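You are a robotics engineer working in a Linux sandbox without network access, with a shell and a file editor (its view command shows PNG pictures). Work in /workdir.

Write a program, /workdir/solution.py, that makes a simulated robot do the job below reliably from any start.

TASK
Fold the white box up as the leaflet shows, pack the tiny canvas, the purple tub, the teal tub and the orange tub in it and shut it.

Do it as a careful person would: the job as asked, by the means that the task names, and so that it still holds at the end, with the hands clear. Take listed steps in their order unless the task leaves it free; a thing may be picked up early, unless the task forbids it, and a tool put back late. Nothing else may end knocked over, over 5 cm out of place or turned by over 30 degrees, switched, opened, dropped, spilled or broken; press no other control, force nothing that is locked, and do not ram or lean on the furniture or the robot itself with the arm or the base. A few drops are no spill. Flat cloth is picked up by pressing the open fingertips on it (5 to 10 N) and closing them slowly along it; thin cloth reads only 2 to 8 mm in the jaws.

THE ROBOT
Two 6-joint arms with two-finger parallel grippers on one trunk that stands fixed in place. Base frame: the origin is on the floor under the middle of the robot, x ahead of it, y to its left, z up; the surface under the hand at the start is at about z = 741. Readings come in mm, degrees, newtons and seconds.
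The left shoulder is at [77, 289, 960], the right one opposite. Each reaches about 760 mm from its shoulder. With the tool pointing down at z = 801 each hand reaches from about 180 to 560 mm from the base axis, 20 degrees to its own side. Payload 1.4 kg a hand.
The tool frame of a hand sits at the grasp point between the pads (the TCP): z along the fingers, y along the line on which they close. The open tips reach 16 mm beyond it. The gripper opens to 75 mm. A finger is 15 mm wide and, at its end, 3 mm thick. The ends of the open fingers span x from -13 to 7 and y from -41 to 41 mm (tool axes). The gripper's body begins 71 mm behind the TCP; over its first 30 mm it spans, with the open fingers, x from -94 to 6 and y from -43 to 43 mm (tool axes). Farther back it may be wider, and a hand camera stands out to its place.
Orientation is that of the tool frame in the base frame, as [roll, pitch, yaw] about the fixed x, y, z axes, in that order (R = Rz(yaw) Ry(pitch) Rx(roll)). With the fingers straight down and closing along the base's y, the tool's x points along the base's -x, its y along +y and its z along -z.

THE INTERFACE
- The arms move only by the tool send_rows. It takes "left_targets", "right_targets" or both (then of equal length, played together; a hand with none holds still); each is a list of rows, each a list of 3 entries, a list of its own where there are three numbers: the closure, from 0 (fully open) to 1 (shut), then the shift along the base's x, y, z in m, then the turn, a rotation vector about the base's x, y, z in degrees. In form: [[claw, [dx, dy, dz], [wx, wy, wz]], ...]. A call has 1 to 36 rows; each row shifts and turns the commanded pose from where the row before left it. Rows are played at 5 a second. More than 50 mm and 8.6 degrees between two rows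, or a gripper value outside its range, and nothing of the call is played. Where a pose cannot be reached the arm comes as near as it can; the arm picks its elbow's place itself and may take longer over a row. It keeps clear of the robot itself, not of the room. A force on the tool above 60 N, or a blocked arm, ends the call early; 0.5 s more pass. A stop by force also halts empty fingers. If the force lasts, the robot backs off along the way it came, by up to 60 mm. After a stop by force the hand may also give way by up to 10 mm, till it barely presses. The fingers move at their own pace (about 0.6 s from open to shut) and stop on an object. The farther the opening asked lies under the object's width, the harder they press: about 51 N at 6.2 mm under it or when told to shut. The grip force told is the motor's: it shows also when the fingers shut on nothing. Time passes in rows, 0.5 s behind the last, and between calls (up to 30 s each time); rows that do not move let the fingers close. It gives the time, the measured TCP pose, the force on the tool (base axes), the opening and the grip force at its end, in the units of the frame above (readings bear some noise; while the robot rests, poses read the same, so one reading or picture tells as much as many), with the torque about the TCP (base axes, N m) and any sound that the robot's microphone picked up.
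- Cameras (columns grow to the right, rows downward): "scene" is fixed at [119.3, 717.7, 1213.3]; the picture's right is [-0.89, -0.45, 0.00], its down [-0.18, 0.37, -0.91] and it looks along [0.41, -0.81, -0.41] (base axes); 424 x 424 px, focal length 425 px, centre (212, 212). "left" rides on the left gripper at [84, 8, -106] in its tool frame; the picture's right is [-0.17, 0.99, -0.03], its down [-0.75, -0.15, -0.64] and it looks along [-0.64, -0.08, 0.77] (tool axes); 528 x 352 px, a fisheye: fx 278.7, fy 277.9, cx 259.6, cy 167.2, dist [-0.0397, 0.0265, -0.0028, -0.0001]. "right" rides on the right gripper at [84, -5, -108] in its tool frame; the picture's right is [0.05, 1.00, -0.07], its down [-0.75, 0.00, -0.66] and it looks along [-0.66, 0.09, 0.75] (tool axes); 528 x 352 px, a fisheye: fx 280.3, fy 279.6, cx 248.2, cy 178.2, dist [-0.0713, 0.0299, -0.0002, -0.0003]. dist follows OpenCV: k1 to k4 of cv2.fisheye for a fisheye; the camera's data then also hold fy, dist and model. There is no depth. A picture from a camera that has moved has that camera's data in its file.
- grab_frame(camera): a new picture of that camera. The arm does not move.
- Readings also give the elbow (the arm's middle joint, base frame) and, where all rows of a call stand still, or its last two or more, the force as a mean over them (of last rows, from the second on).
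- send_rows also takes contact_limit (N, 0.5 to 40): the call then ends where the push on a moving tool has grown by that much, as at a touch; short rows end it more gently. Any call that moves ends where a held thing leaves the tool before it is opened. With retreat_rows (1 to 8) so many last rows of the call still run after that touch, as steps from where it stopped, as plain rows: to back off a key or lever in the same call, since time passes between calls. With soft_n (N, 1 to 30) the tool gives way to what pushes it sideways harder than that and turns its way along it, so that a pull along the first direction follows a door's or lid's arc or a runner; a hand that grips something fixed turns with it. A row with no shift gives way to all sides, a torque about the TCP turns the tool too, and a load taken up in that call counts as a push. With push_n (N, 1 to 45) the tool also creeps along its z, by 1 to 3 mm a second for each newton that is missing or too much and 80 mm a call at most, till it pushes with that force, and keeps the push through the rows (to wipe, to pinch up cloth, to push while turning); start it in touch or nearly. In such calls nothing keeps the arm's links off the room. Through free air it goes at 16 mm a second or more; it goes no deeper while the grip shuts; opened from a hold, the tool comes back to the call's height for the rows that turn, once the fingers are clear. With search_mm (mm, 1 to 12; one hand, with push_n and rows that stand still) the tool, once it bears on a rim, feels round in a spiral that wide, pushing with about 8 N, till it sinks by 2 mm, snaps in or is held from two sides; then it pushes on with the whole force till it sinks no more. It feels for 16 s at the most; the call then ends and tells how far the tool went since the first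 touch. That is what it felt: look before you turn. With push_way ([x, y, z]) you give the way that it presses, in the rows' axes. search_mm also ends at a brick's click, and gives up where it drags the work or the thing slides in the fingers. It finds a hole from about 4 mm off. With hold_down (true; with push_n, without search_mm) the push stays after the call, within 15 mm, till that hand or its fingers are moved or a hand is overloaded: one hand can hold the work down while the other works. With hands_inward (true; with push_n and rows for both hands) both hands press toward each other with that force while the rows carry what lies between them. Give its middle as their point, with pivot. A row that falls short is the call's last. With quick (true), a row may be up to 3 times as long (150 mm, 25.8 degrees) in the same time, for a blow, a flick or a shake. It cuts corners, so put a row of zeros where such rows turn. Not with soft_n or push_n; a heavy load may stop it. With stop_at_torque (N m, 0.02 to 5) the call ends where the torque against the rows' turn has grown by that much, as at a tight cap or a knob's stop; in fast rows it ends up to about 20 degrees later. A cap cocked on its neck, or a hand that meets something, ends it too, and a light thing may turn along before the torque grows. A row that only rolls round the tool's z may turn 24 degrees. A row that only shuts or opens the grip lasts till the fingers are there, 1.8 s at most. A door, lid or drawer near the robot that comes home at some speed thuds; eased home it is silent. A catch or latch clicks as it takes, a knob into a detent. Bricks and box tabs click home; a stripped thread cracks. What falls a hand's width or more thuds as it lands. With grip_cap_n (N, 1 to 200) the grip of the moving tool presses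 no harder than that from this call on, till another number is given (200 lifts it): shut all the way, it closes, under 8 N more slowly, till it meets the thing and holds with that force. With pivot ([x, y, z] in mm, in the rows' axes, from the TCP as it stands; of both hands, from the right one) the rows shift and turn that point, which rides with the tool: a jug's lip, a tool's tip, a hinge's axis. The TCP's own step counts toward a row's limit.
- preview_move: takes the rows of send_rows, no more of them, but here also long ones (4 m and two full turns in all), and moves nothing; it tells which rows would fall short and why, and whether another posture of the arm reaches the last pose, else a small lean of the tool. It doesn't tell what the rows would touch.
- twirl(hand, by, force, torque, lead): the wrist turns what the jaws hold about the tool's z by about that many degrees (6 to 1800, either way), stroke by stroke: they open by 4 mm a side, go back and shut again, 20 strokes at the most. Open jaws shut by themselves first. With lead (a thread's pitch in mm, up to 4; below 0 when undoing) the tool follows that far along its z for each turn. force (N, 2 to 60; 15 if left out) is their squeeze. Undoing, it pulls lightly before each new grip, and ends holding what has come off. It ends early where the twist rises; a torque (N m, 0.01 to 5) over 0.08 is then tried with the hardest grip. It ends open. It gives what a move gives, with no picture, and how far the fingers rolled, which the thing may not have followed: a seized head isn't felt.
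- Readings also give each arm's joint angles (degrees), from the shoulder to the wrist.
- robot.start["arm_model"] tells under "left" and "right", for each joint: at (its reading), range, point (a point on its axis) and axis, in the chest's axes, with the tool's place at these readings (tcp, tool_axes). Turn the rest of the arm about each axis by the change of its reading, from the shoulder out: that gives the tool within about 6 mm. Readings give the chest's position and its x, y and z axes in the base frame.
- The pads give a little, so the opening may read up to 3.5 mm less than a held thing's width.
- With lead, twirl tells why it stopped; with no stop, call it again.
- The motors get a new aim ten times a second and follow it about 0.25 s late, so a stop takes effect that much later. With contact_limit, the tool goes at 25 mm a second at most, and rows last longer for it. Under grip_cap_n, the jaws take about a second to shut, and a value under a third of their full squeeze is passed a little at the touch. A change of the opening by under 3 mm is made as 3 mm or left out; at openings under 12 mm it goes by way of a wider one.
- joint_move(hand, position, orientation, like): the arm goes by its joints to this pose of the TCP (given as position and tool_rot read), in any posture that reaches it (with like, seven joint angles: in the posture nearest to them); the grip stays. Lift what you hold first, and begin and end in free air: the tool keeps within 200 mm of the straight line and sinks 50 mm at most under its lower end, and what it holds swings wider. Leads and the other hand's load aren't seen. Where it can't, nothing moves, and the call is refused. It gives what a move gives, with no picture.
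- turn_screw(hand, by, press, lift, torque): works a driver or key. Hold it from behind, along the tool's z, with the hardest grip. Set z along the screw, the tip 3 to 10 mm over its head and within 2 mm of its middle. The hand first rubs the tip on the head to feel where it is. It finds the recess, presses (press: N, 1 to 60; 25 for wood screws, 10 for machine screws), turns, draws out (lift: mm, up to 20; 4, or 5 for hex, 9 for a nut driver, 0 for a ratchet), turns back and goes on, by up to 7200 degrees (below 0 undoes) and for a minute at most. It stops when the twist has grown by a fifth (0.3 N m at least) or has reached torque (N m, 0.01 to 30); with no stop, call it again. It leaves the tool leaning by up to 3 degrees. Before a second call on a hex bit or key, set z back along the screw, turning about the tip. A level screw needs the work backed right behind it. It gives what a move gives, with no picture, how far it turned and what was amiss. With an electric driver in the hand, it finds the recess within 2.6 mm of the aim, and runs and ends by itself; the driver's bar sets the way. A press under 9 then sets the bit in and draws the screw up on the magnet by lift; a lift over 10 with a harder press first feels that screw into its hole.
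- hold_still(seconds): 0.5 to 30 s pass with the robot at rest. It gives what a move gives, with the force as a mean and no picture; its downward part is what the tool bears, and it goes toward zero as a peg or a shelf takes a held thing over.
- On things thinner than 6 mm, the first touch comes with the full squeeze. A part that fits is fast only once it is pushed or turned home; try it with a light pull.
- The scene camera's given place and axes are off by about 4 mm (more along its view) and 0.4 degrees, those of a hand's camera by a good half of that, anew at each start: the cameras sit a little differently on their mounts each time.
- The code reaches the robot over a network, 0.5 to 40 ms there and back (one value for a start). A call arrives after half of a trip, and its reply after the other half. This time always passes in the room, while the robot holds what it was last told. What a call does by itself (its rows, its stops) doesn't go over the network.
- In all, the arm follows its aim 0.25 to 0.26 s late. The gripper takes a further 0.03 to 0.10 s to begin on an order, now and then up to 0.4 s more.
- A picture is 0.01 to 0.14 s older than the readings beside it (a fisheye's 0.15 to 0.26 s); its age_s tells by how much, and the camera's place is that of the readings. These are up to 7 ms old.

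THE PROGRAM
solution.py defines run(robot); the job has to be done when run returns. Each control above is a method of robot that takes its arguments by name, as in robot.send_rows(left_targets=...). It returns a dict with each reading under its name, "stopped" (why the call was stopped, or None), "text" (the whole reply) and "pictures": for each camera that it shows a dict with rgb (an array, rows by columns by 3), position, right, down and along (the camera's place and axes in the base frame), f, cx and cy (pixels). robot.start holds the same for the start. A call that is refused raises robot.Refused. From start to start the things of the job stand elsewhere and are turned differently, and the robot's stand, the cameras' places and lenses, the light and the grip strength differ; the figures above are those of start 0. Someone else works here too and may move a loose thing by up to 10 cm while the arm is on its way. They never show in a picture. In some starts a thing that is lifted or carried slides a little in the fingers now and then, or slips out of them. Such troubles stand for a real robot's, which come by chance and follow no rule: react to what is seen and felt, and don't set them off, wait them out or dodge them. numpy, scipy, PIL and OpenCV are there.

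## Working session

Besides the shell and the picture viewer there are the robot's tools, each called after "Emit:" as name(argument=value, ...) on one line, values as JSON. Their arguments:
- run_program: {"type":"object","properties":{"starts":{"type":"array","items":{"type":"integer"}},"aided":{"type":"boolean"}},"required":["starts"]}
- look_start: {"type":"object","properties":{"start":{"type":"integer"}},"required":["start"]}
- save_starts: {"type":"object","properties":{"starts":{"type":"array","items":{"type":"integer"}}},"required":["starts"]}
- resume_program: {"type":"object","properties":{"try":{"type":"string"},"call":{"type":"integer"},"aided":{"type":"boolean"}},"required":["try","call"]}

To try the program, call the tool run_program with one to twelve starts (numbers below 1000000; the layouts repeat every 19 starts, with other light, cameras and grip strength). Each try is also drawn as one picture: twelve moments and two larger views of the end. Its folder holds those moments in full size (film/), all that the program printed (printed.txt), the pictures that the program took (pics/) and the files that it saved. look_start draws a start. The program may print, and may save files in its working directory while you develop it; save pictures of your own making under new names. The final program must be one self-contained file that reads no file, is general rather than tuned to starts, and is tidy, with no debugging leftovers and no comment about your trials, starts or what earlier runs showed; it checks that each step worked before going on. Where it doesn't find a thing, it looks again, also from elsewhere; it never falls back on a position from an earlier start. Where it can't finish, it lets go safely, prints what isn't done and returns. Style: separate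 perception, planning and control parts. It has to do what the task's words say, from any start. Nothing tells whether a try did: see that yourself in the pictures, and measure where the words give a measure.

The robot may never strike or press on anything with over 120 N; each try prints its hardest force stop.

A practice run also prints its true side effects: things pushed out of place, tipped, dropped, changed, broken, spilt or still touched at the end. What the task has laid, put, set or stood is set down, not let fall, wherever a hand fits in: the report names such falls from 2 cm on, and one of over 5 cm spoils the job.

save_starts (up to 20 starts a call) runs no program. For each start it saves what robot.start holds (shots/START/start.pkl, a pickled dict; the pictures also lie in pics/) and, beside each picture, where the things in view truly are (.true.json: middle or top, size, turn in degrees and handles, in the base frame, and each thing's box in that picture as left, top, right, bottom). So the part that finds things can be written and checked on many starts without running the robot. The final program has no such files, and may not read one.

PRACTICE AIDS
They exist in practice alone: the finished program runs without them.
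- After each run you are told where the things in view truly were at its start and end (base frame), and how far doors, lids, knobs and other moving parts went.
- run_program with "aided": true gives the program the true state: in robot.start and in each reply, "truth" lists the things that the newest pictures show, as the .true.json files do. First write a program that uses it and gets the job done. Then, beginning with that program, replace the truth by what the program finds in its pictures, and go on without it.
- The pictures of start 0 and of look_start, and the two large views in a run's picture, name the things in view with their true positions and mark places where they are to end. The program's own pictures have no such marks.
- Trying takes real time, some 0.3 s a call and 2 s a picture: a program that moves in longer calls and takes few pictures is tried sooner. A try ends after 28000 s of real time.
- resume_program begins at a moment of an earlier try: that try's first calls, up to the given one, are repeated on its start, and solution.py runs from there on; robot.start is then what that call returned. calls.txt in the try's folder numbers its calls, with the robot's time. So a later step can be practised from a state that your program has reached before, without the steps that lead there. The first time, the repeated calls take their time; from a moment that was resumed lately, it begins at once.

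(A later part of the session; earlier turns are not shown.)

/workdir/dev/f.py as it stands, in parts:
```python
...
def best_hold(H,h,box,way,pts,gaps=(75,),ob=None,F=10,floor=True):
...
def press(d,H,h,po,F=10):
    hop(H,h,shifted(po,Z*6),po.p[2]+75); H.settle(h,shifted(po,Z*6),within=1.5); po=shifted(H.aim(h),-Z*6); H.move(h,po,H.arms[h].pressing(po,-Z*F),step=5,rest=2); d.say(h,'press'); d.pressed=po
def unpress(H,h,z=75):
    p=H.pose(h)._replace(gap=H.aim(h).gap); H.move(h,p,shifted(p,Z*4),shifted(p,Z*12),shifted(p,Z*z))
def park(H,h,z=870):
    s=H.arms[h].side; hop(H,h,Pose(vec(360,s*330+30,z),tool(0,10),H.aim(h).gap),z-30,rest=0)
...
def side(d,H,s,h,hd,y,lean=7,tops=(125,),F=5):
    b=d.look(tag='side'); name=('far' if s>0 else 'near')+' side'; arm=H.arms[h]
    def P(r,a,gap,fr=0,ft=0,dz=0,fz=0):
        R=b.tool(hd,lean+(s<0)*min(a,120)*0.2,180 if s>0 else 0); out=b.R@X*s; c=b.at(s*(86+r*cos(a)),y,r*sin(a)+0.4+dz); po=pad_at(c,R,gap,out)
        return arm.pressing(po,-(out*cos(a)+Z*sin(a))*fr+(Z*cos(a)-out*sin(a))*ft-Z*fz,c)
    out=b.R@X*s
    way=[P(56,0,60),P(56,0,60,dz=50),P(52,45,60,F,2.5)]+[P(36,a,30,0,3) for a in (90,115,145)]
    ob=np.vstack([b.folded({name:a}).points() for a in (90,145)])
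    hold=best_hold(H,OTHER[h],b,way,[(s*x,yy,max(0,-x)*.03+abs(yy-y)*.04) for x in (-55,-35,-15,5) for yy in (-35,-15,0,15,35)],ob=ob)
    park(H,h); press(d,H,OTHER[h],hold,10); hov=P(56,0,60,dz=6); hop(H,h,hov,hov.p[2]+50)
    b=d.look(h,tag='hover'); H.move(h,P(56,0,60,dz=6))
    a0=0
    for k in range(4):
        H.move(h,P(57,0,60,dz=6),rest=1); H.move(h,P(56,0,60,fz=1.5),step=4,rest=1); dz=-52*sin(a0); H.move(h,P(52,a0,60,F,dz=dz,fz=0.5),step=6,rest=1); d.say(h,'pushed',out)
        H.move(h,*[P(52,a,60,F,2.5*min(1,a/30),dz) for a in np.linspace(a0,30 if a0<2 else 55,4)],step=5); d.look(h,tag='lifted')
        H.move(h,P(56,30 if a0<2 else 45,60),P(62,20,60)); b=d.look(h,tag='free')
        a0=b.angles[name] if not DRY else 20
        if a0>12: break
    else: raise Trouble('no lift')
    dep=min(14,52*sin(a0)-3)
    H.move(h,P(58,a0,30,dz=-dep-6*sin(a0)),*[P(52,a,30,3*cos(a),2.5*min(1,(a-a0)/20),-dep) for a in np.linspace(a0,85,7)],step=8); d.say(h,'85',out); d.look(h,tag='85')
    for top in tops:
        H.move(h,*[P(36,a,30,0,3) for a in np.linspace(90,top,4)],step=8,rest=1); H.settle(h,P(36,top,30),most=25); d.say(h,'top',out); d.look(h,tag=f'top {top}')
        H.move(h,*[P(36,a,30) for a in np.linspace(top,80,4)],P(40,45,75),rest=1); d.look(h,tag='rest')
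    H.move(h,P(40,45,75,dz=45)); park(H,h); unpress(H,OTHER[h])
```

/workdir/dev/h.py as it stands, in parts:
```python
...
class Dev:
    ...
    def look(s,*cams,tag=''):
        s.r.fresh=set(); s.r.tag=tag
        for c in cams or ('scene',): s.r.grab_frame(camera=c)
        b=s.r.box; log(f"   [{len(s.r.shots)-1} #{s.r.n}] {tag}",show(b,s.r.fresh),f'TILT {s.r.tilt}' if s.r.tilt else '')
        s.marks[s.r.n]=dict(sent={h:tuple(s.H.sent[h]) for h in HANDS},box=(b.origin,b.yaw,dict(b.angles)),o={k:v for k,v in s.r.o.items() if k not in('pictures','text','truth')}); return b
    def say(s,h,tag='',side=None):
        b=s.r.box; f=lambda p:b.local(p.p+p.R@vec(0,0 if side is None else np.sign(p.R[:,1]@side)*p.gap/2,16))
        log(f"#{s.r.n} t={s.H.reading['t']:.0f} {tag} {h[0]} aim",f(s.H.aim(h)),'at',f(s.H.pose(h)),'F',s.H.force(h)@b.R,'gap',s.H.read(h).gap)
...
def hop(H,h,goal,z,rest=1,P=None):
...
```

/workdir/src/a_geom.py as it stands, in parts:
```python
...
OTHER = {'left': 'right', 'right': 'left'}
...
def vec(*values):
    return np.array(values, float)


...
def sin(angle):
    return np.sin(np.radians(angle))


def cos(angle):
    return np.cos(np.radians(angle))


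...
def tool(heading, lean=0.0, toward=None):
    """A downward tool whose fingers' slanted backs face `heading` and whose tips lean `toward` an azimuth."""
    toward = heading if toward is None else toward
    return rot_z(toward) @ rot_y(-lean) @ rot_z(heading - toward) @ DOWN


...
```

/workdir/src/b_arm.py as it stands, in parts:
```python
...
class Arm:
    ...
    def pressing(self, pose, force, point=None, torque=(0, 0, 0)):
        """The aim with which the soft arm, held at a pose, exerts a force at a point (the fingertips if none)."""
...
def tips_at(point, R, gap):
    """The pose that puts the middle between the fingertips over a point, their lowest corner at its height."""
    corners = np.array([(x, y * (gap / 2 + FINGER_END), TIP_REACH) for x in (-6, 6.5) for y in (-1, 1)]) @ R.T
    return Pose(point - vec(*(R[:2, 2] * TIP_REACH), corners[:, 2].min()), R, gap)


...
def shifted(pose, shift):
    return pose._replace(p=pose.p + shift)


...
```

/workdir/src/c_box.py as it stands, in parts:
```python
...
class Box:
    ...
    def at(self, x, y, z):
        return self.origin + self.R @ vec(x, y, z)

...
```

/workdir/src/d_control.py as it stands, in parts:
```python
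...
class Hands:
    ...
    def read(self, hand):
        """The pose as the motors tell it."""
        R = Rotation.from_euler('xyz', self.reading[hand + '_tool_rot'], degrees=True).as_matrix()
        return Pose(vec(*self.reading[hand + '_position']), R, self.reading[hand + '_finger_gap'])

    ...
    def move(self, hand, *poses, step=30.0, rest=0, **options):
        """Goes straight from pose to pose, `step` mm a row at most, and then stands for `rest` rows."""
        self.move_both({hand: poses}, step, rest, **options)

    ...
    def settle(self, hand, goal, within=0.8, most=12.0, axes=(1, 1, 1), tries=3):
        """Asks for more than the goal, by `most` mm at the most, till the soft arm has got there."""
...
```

```bash
cd /workdir/dev; ./lg
```

```text
 [0 #12] side [369.8 65.2 747] 0.4 
plan hold right 10 cost 5 (-35, 35, 30, 40, 30, 75)
#17 t=25 press r aim [-52.3 18.4 -17.7] at [-34 37.9 3.2] F [-3.6 -4.8 18.9] gap 74.9 |[1 #19] hover [371.9 67.4 747] 0.3 
#23 t=34 pushed l aim [116.4 45.6 -4.7] at [140.3 42.4 1.5] F [4.7 1.1 7.6] gap 60.2 |[2 #25] lifted [371.9 67.6 747] 0.3 fs=20 |[3 #27] free [371.9 67.6 747] 0.3 fs=4 
#30 t=41 pushed l aim [116 45.9 -5.1] at [140.3 42.8 1.6] F [4.9 0.6 5.7] gap 60.3 |[4 #32] lifted [372 67.7 747] 0.0 fs=43 |[5 #34] free [372 67.7 747] 0.0 fs=17 
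#35 t=50 85 l aim [80.3 45.3 38.2] at [113.7 41.6 40.2] F [7 0.2 5.6] gap 30.5 |[6 #36] 85 [372 68 747] -0.0 fs=56 
#40 t=54 top l aim [65.3 50.8 33.2] at [72.1 45.3 34.5] F [-0.9 0.3 1.9] gap 30.0 |[7 #41] top 100 [372 68 747] -0.0 fs=114 |[8 #43] rest [372 68 747] -0.0 fs=60 
#47 t=61 top l aim [55.7 48.9 34.7] at [70.9 44.4 33.4] F [3.4 -0.7 -1.6] gap 30.1 |[9 #48] top 115 [372 68.3 747] -0.0 fs=117 |[10 #50] rest [372 68.3 747] -0.0 fs=65 
#53 t=68 top l aim [48.6 46.4 28.2] at [63.8 44.1 28.2] F [3.6 -0.3 -0.8] gap 30.0 |[11 #54] top 130 [372 68.5 747] 0.1 fs=131 |[12 #56] rest [372 68.5 747] 0.1 fs=73 
#60 t=76 top l aim [34.4 49.6 20.3] at [62.5 42.7 22.6] F [7.5 -0 -1.2] gap 30.4 |[13 #61] top 145 [372 68.5 747] 0.1 fs=141 ffe=-8 fbe=-8 |[14 #63] rest [372 68.5 747] 0.1 fs=81 ffe=-1 fbe=-1 |[15 #67] side [374 69.7 747] 0.0 fs=81 ffe=-1 fbe=-1 
plan hold left 6 cost 4 (35, 35, 75, 15, 75, 75)
#72 t=100 press l aim [26.6 39.2 -6.2] at [34.6 35.9 1.9] F [0.3 0.1 19] gap 74.8 |[16 #74] hover [374 69.7 747] 0.0 fs=81 ffe=-1 fbe=-1 
#78 t=109 pushed r aim [-121.4 -43.5 2.1] at [-136.9 -46.2 1.2] F [-3.1 1.2 2.5] gap 60.3 |[17 #80] lifted [373.9 69.6 747] 0.3 fs=81 ffe=-1 fbe=-1 |[18 #82] free [373.9 69.6 747] 0.3 fs=81 ffe=-1 fbe=-1 
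#85 t=117 pushed r aim [-121.4 -43.4 2.1] at [-136.6 -47.4 1.7] F [-4.2 -1.5 1] gap 60.3 |[19 #87] lifted [373.9 69.6 747] 0.3 fs=81 ffe=-1 fbe=-1 |[20 #89] free [373.9 69.6 747] 0.3 fs=81 ffe=-1 fbe=-1 
#92 t=124 pushed r aim [-121.4 -43.4 2.1] at [-136.2 -46.2 1] F [-5.3 -1.8 0.2] gap 60.3 |[21 #94] lifted [373.9 69.6 747] 0.3 fs=81 ffe=-1 fbe=-1 |[22 #96] free [373.9 69.6 747] 0.3 fs=81 ffe=-1 fbe=-1 
#99 t=131 pushed r aim [-121.4 -43.4 2.1] at [-136.3 -46.1 1.4] F [-5.2 -0.7 0.1] gap 60.3 |[23 #101] lifted [374.2 69.6 747] 0.4 fs=81 ffe=-1 fbe=-1 ns=3 |[24 #103] free [374.2 69.6 747] 0.4 fs=81 ffe=-1 fbe=-1 ns=3 
ERR (Trouble('no lift'), [529, 594, 584])
```

```bash
cd /workdir/dev; python3 - <<'EOF'
s=open('f.py').read()
s=s.replace("H.move(h,P(56,0,60,fz=1.5),step=4,rest=1); dz=-52*sin(a0); H.move(h,P(52,a0,60,F,dz=dz,fz=0.5),step=6,rest=1); d.say(h,'pushed',out)","H.move(h,P(56,0,60,fz=2),step=4,rest=1); dz=-52*sin(a0); H.move(h,P(52,a0,60,F,dz=dz-1.5,fz=3),step=6,rest=1); d.say(h,'pushed',out); H.move(h,P(52,a0,60,F,dz=dz),step=1.5)")
s+='''
def ear(d,H,s,e,h,R,top=145,r=38,z=24):
    b=d.r.box; name=('far' if s>0 else 'near')+(' front ear' if e>0 else ' back ear'); arm=H.arms[h]
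    def P(a,f=0,off=5,r=r):
        u=vec(-s*sin(a),e*cos(a),0); n=vec(-s*cos(a),-e*sin(a),0); c=b.at(*(vec(s*90,e*77,z)+u*r-n*off))
        return arm.pressing(tips_at(c,R,0),b.R@n*f)
    return [P(-12)]+[P(a,0.3+a/120) for a in np.linspace(0,top,9)],P(top),[P(a) for a in np.linspace(top,65,5)],name
def ears(d,H,e,h,specs):
    b=d.look(tag='ears'); E=[ear(d,H,s,e,h,b.tool(*t)) for s,t in specs]
    way=[p for x in E for p in x[0][::3]+[shifted(x[0][0],Z*40)]]
    hold=best_hold(H,OTHER[h],b,way,[(x,-e*y,0) for x in (-20,0,20) for y in (30,50,105,160)],floor=False)
    park(H,h); press(d,H,OTHER[h],hold,10)
    for s,t in specs:
        b=d.look(OTHER[h],tag='ear'); fw,top,bk,name=ear(d,H,s,e,h,b.tool(*t))
        hop(H,h,fw[0],fw[0].p[2]+45); H.move(h,*fw[1:],step=12,rest=1); d.say(h,name); d.look(h,tag='top'); H.settle(h,top,within=2,most=15); d.look(h,tag='top')
        H.move(h,*bk,shifted(bk[-1],Z*45),rest=1); d.look(h,tag='rest')
    park(H,h); d.look(OTHER[h],'scene'); unpress(H,OTHER[h])
'''
open('f.py','w').write(s)
EOF
cat > x1.py <<'EOF'
START=11; RESUME=(21,67)
def main(d,H):
    side(d,H,-1,Rr,90,-45,tops=(145,160),F=6)
    ears(d,H,-1,Rr,[(1,(30,12)),(-1,(45,5))])
    ears(d,H,1,L,[(1,(-20,10)),(-1,(-35,5))])
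    d.look('scene',L,Rr)
EOF
./mx f.py x1.py
```

```text
calls
148

plan hold left 6 cost 4 (35, 35, 75, 15, 75, 75)
plan hold left 15 cost 0 (-20, 160, -105, 15, -105, 75)
plan hold right 15 cost 0 (-20, -160, 75, 15, 75, 75)
```

```bash
cd /workdir; ls; ls dev src; wc -l src/*.py dev/h.py dev/f.py dev/x1.py; cat src/a_geom.py src/b_arm.py
```

```text
__pycache__
dev
pics
runs
shots
solution.py
src
start0
v
dev:
CAL.pkl
cal.pkl
calib0.py
cam.py
coll.py
dry.py
dry2.py
e1.py
e2.py
e3.py
e4.py
e5.py
e6.py
e7.py
f.py
fit0.py
h.py
kin.py
lg
lib.py
mk.sh
model0.py
mx
o.py
off.py
sheet.py
t1.py
t2.py
t3.py
t4.py
t5.py
t6.py
t7.py
t8.py
tb.py
top.py
x1.py
x2.py
x3.py

src:
a_geom.py
b_arm.py
c_box.py
d_control.py
   96 src/a_geom.py
  149 src/b_arm.py
   98 src/c_box.py
   85 src/d_control.py
  103 dev/h.py
   76 dev/f.py
    6 dev/x1.py
  613 total
"""Folds the white mailer box as its leaflet shows, packs three tubs and a canvas into it and shuts it.

The parts, in order: models (arm, box), control, perception, planning, the job's steps.
Lengths are in mm, angles in degrees, forces in N.
"""
from collections import namedtuple
from itertools import product

import cv2
import numpy as np
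from scipy import ndimage
from scipy.optimize import least_squares
from scipy.spatial.transform import Rotation

HANDS = ('left', 'right')
OTHER = {'left': 'right', 'right': 'left'}
Pose = namedtuple('Pose', 'p R gap')


class Trouble(Exception):
    """A step could not be done."""


# ======================================================================================== geometry

def vec(*values):
    return np.array(values, float)


X, Y, Z = np.eye(3)
DOWN = np.diag([-1.0, 1.0, -1.0])


def sin(angle):
    return np.sin(np.radians(angle))


def cos(angle):
    return np.cos(np.radians(angle))


def atan2(y, x):
    return np.degrees(np.arctan2(y, x))


def wrap(angle, period=360.0):
    return (angle + period / 2) % period - period / 2


def norm(v):
    return np.linalg.norm(v, axis=-1)


def unit(v):
    return v / np.maximum(norm(v), 1e-9)[..., None]


def rot_x(angle):
    c, s = cos(angle), sin(angle)
    return np.array([[1, 0, 0], [0, c, -s], [0, s, c]])


def rot_y(angle):
    c, s = cos(angle), sin(angle)
    return np.array([[c, 0, s], [0, 1, 0], [-s, 0, c]])


def rot_z(angle):
    c, s = cos(angle), sin(angle)
    return np.array([[c, -s, 0], [s, c, 0], [0, 0, 1]])


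def rot(turn):
    return cv2.Rodrigues(np.radians(np.asarray(turn, float)))[0]


def turn_of(R):
    return Rotation.from_matrix(R).as_rotvec(degrees=True)


def tool(heading, lean=0.0, toward=None):
    """A downward tool whose fingers' slanted backs face `heading` and whose tips lean `toward` an azimuth."""
    toward = heading if toward is None else toward
    return rot_z(toward) @ rot_y(-lean) @ rot_z(heading - toward) @ DOWN


def segment_distance(a0, a1, b0, b1):
    u, v, w = a1 - a0, b1 - b0, a0 - b0
    uu, vv, uv = (u * u).sum(-1) + 1e-9, (v * v).sum(-1) + 1e-9, (u * v).sum(-1)
    uw, vw = (u * w).sum(-1), (v * w).sum(-1)
    s = np.clip((uv * vw - uw * vv) / (uu * vv - uv * uv + 1e-9), 0, 1)
    t = np.clip((uv * s + vw) / vv, 0, 1)
    s = np.clip((uv * t - uw) / uu, 0, 1)
    return norm(w + u * s[..., None] - v * t[..., None])


# ======================================================================================= arm model

OPEN = 75.0
TIP_REACH = 16.0
FINGER_END = 3.0


class Arm:
    """Kinematics of one arm, with the errors that lie between its motors' readings and its true pose."""

    UPPER, FORE, DROP = 264.0, vec(245, 0, 60), 74.0
    WRIST_TO_TCP = vec(44, 0, 166.3)
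    LIMITS = np.array([[-148, 173], [-88, 118], [22, 175], [-88, 88], [2, 178], [-118, 118]], float)
    STIFFNESS = vec(3.1, 3.5, 2.8, 0.43, 0.29, 0.21)  # N m for each degree that a motor is held off its aim
    FLEX = 0.35  # the wrist's sag under a push, as a share of its sag under a like weight
    # Errors: six joint offsets, shift and tilt of the base, sag of two wrist joints (degrees per N m),
    # three link lengths, shift and turn of the camera on its bracket.
    ERROR_MEAN = np.r_[0, 0.8, np.zeros(8), -0.9, 0.65, 0.85, np.zeros(9)]
    ERROR_SPREAD = np.r_[.7, 1, 1, 1.5, 1.5, 1.5, 6, 3, 4, .4, .4, .2, .3, 1.5, 1.5, 1.5, 2.5, 2.5, 2.5, .4, .4, .4]
    # Capsules (two ends and a radius) in the frames of the fingers, the tool and the links behind it.
    FINGER = [(0, 1.5, 13, 0, 12, -62, 7), (-12, 3, 0, -45, 12, -45, 7), (0, 20, -68, -90, 20, -68, 12)]
    LINKS = [[(-20, 22, -88, -70, 22, -88, 24), (-20, -22, -88, -70, -22, -88, 24),
              (-44, 0, -100, -44, 0, -170, 36), (-10, 0, -131, 94, 0, -119, 16)],
             [(24, 0, -6, 0, 0, -6, 28)],
             [(71, 0, -3, 65, 0, 28, 34), (50, 0, 40, 0, 0, 74, 36)],
             [(11, 0, -2, -192, 0, 85, 48), (-275, 0, 32, -233, 0, 55, 80)]]

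    def __init__(self, hand, chest):
        self.side = 1.0 if hand == 'left' else -1.0
        self.base = vec(*chest) + vec(60, 300 * self.side, 0)
        self.errors = self.ERROR_MEAN.copy()

    def chain(self, q):
        """The TCP, the tool's axes, and each joint's place and axis."""
        R = rot_z(-self.side * q[0])
        shoulder, pitch_axis = self.base + R[:, 0] * 20, R[:, 1]
        R = R @ rot_y(q[1])
        elbow = shoulder + R[:, 2] * self.UPPER
        R = R @ rot_y(q[2] - 90)
        knuckle = elbow + R @ self.FORE
        R = R @ rot_y(q[3] - 90)
        wrist, tilt_axis = knuckle - R[:, 2] * self.DROP, self.side * R[:, 0]
        R = R @ rot_x(self.side * (q[4] - 90))
        roll_axis = self.side * R[:, 2]
        R = R @ rot_z(self.side * q[5]) @ DOWN
        return (wrist + R @ self.WRIST_TO_TCP, R, np.array([self.base, shoulder, elbow, knuckle, wrist, wrist]),
                np.array([-self.side * Z, pitch_axis, pitch_axis, pitch_axis, tilt_axis, roll_axis]))

    def joints(self, p, R):
        """The joint angles for a pose; beyond the arm's length the elbow comes out past its limit."""
        wrist = p - R @ self.WRIST_TO_TCP - self.base
        azimuth = atan2(wrist[1], wrist[0])
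        M = rot_z(-azimuth) @ R @ DOWN
        tilt, pitch, roll = np.degrees(np.arcsin(np.clip(-M[1, 2], -1, 1))), atan2(M[0, 2], M[2, 2]), atan2(M[1, 0], M[1, 1])
        out, up = np.hypot(*wrist[:2]) - 20 + self.DROP * sin(pitch), wrist[2] + self.DROP * cos(pitch)
        fore = norm(self.FORE)
        bend = np.degrees(np.arccos(np.clip((out ** 2 + up ** 2 - self.UPPER ** 2 - fore ** 2) / (2 * self.UPPER * fore), -1, 1)))
        shoulder = atan2(out, up) - atan2(fore * sin(bend), self.UPPER + fore * cos(bend))
        elbow = bend + atan2(self.FORE[2], self.FORE[0])
        return vec(-self.side * azimuth, shoulder, elbow, pitch - shoulder - elbow + 180, 90 + self.side * tilt, self.side * roll)

    def margin(self, p, R):
        """How many degrees the tightest joint has left at a pose."""
        q = self.joints(p, R)
        return float(np.minimum(q - self.LIMITS[:, 0], self.LIMITS[:, 1] - q).min())

    def azimuth(self, p):
        return atan2(p[1] - self.base[1], p[0] - self.base[0])

    def loaded_joints(self, p, R):
        """The joint angles for a pose, and the torques (N m) that the hand's weight puts on the wrist joints."""
        q = self.joints(p, R)
        _, _, at, axes = self.chain(q)
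        masses = [(0.45, (at[3] + at[4]) / 2), (0.4, at[4] + R[:, 2] * 10), (0.7, at[4] + R[:, 2] * 80)]
        levers = [sum(kg * (middle - at[j]) for kg, middle in masses[j - 3:]) for j in (3, 4)]
        return q, 9.81e-3 * vec(*(lever[0] * axis[1] - lever[1] * axis[0] for lever, axis in zip(levers, axes[3:5])))

    def bent(self, q, torques, errors):
        """Where the tool truly is at these joint readings, for a set of errors."""
        q = q + errors[:6]
        q[3:5] += errors[11:13] * torques
        p, R, at, _ = self.chain(q)
        p = p + errors[13:16] @ unit(np.diff(at[1:5], axis=0))
        tilt = rot_x(errors[9]) @ rot_y(errors[10])
        return self.base + errors[6:9] + tilt @ (p - self.base), tilt @ R

    def actual(self, p, R, aim=None):
        """The true pose for a pose that the motors read; their aim tells what else bends the wrist."""
        q, torques = self.loaded_joints(p, R)
        if aim is not None:
            torques = torques + self.FLEX * ((q - self.joints(aim.p, aim.R)) * self.STIFFNESS)[3:5]
        return self.bent(q, torques, self.errors)

    def pressing(self, pose, force, point=None, torque=(0, 0, 0)):
        """The aim with which the soft arm, held at a pose, exerts a force at a point (the fingertips if none)."""
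        q = self.joints(*self.nominal(pose.p, pose.R))
        p, R, at, axes = self.chain(q)
        lever = pose.R[:, 2] * TIP_REACH if point is None else point - pose.p
        torques = (axes * (np.cross(p + lever - at, force) / 1000 + torque)).sum(1)
        bent_p, bent_R, _, _ = self.chain(q + torques * (1 / self.STIFFNESS + self.FLEX * np.r_[0, 0, 0, self.errors[11:13], 0]))
        return Pose(pose.p + bent_p - p, bent_R @ R.T @ pose.R, pose.gap)

    def nominal(self, p, R, rounds=3):
        """The pose to ask of the motors for a true pose."""
        asked_p, asked_R = p, R
        for _ in range(rounds):
            if self.margin(asked_p, asked_R) < -6:
                break
            true_p, true_R = self.actual(asked_p, asked_R)
            asked_p, asked_R = asked_p + p - true_p, R @ true_R.T @ asked_R
        return asked_p, asked_R

    def capsules(self, pose):
        """The arm's bulk at a pose: first both fingers (six capsules), then the gripper and the links."""
        p, R, gap = pose
        _, _, at, axes = self.chain(self.joints(p, R))
        ahead, fore = self.side * axes[4], unit(at[3] - at[2])
        frames = [(R, p + R[:, 1] * gap / 2), (R * [1, -1, 1], p - R[:, 1] * gap / 2), (R, p),
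                  (np.c_[ahead, np.cross(ahead, R[:, 2]), -R[:, 2]], at[4]),
                  (np.c_[ahead, axes[3], unit(at[3] - at[4])], at[4]),
                  (np.c_[fore, axes[3], np.cross(fore, axes[3])], at[3])]
        parts = [np.array(part, float) for part in [self.FINGER, self.FINGER] + self.LINKS]
        return np.vstack([np.c_[c[:, :3] @ M.T + o, c[:, 3:6] @ M.T + o, c[:, 6]] for c, (M, o) in zip(parts, frames)])

    def own_bulk(self, pose):
        """The arm's capsules as the robot reckons them when it keeps clear of itself."""
        return self.capsules(Pose(*self.nominal(pose.p, pose.R, 1), pose.gap))


def tips_at(point, R, gap):
    """The pose that puts the middle between the fingertips over a point, their lowest corner at its height."""
    corners = np.array([(x, y * (gap / 2 + FINGER_END), TIP_REACH) for x in (-6, 6.5) for y in (-1, 1)]) @ R.T
    return Pose(point - vec(*(R[:2, 2] * TIP_REACH), corners[:, 2].min()), R, gap)


def pad_at(point, R, gap, side):
    """The pose that puts the end of one pad at a point: the pad that lies toward `side` from the other."""
    return Pose(point - R @ vec(0, np.sign(R[:, 1] @ side) * gap / 2, TIP_REACH), R, gap)


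def shifted(pose, shift):
    return pose._replace(p=pose.p + shift)


def turned(pose, pivot, turn):
    M = rot(turn)
    return Pose(pivot + M @ (pose.p - pivot), M @ pose.R, pose.gap)
```

```bash
cd /workdir; cat src/c_box.py src/d_control.py
```

```text
# ======================================================================================= box model

CARD = 1.6
Panel = namedtuple('Panel', 'parent pivot outward outline')


def cut_blank():
    """The panels of the flat blank. Origin: the floor's middle; +y: toward the front wall; +x: the far side."""
    def across(*half):
        return list(half) + [(-x, y) for x, y in reversed(half)]

    table = {
        'floor': (None, (0, 0), (0, 1), across((86, -79.7), (86, 79.7))),
        'front': ('floor', (0, 79.7), (0, 1), across((86, 79.7), (86, 131.7))),
        'top': ('front', (0, 131.7), (0, 1), across((83.4, 131.7), (83.4, 136.3))),
        'inner': ('top', (0, 136.3), (0, 1), across((83.4, 136.3), (81, 186), (66, 186), (64, 188), (31, 188), (29, 186))),
        'back': ('floor', (0, -79.7), (0, -1), across((86, -131.7), (86, -79.7))),
        'lid': ('back', (0, -131.7), (0, -1), across((82.7, -283.8), (82.7, -131.7))),
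        'flap': ('lid', (0, -283.8), (0, -1), across((67.2, -329), (78.8, -283.8))),
    }
    for name, s in (('far', 1), ('near', -1)):
        for part, parent, pivot, outward, outline in (
                ('side', 'floor', (86, 0), (1, 0), [(86, -77), (138, -77), (138, 77), (86, 77)]),
                ('front ear', name + ' side', (112, 77), (0, 1),
                 [(88.3, 77), (136.8, 77), (136.8, 117), (126.3, 136.2), (88.3, 136.2)]),
                ('back ear', name + ' side', (112, -77), (0, -1),
                 [(88.3, -132.6), (127, -132.6), (136.8, -114.3), (136.8, -77), (88.3, -77)]),
                ('wing', 'lid', (82.7, -208), (1, 0),
                 [(82.7, -279.8), (128, -262.3), (128, -185.5), (120, -168.5), (110, -152.7), (95, -139.2), (82.7, -135)])):
            table[f'{name} {part}'] = (parent, (s * pivot[0], pivot[1]), (s * outward[0], outward[1]),
                                       [(s * x, y) for x, y in outline[::s]])
    return {name: Panel(parent, vec(*pivot, CARD / 2), vec(*outward, 0), np.array([(x, y, CARD / 2) for x, y in outline]))
            for name, (parent, pivot, outward, outline) in table.items()}


PANELS = cut_blank()


def sprinkle(outline, spacing=10.0):
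    """Points on and inside a panel's outline."""
    rim = [a + (b - a) * t for a, b in zip(outline, np.roll(outline, -1, 0))
           for t in np.linspace(0, 1, int(norm(b - a) / spacing * 2) + 1, endpoint=False)]
    (x0, y0, z), (x1, y1, _) = outline.min(0), outline.max(0)
    contour = outline[:, :2].astype(np.float32)
    inside = [(x, y, z) for x in np.arange(x0, x1, spacing) for y in np.arange(y0, y1, spacing)
              if cv2.pointPolygonTest(contour, (float(x), float(y)), False) > 0]
    return np.array(rim + inside)


PANEL_POINTS = {name: sprinkle(panel.outline) for name, panel in PANELS.items()}


class Box:
    """Where the box lies and how far each of its creases is folded (0 flat, 90 as in the shut box)."""

    def __init__(self, origin, yaw, angles=None):
        self.origin, self.yaw = vec(*origin), float(yaw)
        self.angles = {**dict.fromkeys(PANELS, 0.0), **(angles or {})}
        self.R = rot_z(self.yaw)

    def folded(self, angles):
        return Box(self.origin, self.yaw, {**self.angles, **angles})

    def moved(self, origin, yaw):
        return Box(origin, yaw, self.angles)

    def at(self, x, y, z):
        return self.origin + self.R @ vec(x, y, z)

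    def local(self, p):
        return (p - self.origin) @ self.R

    def tool(self, heading, lean=0.0, toward=None):
        return self.R @ tool(heading, lean, toward)

    def frame(self, name):
        """The rotation and shift that carry a panel from the flat blank's coordinates to where it is."""
        panel = PANELS[name]
        if panel.parent is None:
            return self.R, self.origin
        R, t = self.frame(panel.parent)
        M = rot(vec(panel.outward[1], -panel.outward[0], 0) * self.angles[name])
        return R @ M, t + R @ (panel.pivot - M @ panel.pivot)

    def on(self, name, flat):
        R, t = self.frame(name)
        return np.asarray(flat, float) @ R.T + t

    def hinge(self, name):
        """A point on a panel's crease, and the axis about which it folds."""
        panel = PANELS[name]
        R, t = self.frame(panel.parent)
        return R @ panel.pivot + t, R @ np.cross(panel.outward, Z)

    def points(self, names=PANELS):
        return np.vstack([self.on(name, PANEL_POINTS[name]) for name in names])


# ========================================================================================= control

def between(start, goal, step, turn=8.0):
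    """Poses on the straight way from one pose to another, the first left out."""
    w = turn_of(goal.R @ start.R.T)
    count = int(max(norm(goal.p - start.p) / step, norm(w) / turn)) + 1
    return [Pose(start.p + (goal.p - start.p) * k / count, rot(w * k / count) @ start.R, goal.gap) for k in range(1, count + 1)]


class Hands:
    """Moves the two hands through true poses and keeps the newest readings."""

    def __init__(self, robot):
        self.robot, self.reading = robot, robot.start
        self.arms = {hand: Arm(hand, robot.start['chest position']) for hand in HANDS}
        self.sent = {hand: self.read(hand) for hand in HANDS}

    def read(self, hand):
        """The pose as the motors tell it."""
        R = Rotation.from_euler('xyz', self.reading[hand + '_tool_rot'], degrees=True).as_matrix()
        return Pose(vec(*self.reading[hand + '_position']), R, self.reading[hand + '_finger_gap'])

    def pose(self, hand):
        p, R, gap = self.read(hand)
        return Pose(*self.arms[hand].actual(p, R, self.sent[hand]), gap)

    def aim(self, hand):
        p, R, gap = self.sent[hand]
        return Pose(*self.arms[hand].actual(p, R), gap)

    def force(self, hand):
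        return vec(*self.reading.get(hand + '_mean force', self.reading[hand + '_contact_force']))

    def move(self, hand, *poses, step=30.0, rest=0, **options):
        """Goes straight from pose to pose, `step` mm a row at most, and then stands for `rest` rows."""
        self.move_both({hand: poses}, step, rest, **options)

    def move_both(self, ways, step=30.0, rest=0, **options):
        rows = {hand: self.motor_poses(hand, poses, step) for hand, poses in ways.items()}
        count = max(len(poses) for poses in rows.values()) + rest
        rows = {hand: poses + poses[-1:] * (count - len(poses)) for hand, poses in rows.items()}
        for first in range(0, count, 36):
            self.send({hand: poses[first:first + 36] for hand, poses in rows.items()}, options)

    def grip(self, hand, gap, rest=1, **options):
        self.send({hand: [self.sent[hand]._replace(gap=gap)] * (1 + rest)}, options)

    def settle(self, hand, goal, within=0.8, most=12.0, axes=(1, 1, 1), tries=3):
        """Asks for more than the goal, by `most` mm at the most, till the soft arm has got there."""
        for _ in range(tries):
            miss = (goal.p - self.pose(hand).p) * axes
            if norm(miss) < within:
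                break
            aim = self.aim(hand)
            extra = (aim.p + miss - goal.p) * axes
            self.move(hand, shifted(aim, miss - extra * max(0.0, 1 - most / max(norm(extra), 1e-6))), rest=1)

    def motor_poses(self, hand, poses, step):
        arm, last, asked = self.arms[hand], self.aim(hand), [self.sent[hand]]
        for goal in poses:
            for pose in between(last, goal, step):
                p, R = arm.nominal(pose.p, pose.R)
                if arm.margin(p, R) < 0.3:
                    raise Trouble(f'the {hand} hand cannot reach {np.round(pose.p)}')
                asked += between(asked[-1], Pose(p, R, pose.gap), 49.0, 8.5)
            last = goal
        return asked[1:]

    def send(self, poses, options):
        targets = {}
        for hand, way in poses.items():
            targets[hand + '_targets'] = [
                [float(np.clip(1 - b.gap / OPEN, 0, 1)), ((b.p - a.p) / 1000).tolist(), turn_of(b.R @ a.R.T).tolist()]
                for a, b in zip([self.sent[hand]] + way, way)]
        try:
            self.reading = self.robot.send_rows(**targets, **options)
        except self.robot.Refused as refusal:
            raise Trouble(f'a move was refused: {refusal}')
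        short = self.reading['stopped'] or ('out of reach' in self.reading['text'] and 'out of reach')
        for hand, way in poses.items():
            self.sent[hand] = self.read(hand)._replace(gap=way[-1].gap) if short else way[-1]
        if short:
            raise Trouble(f'a move ended early: {short}')
```

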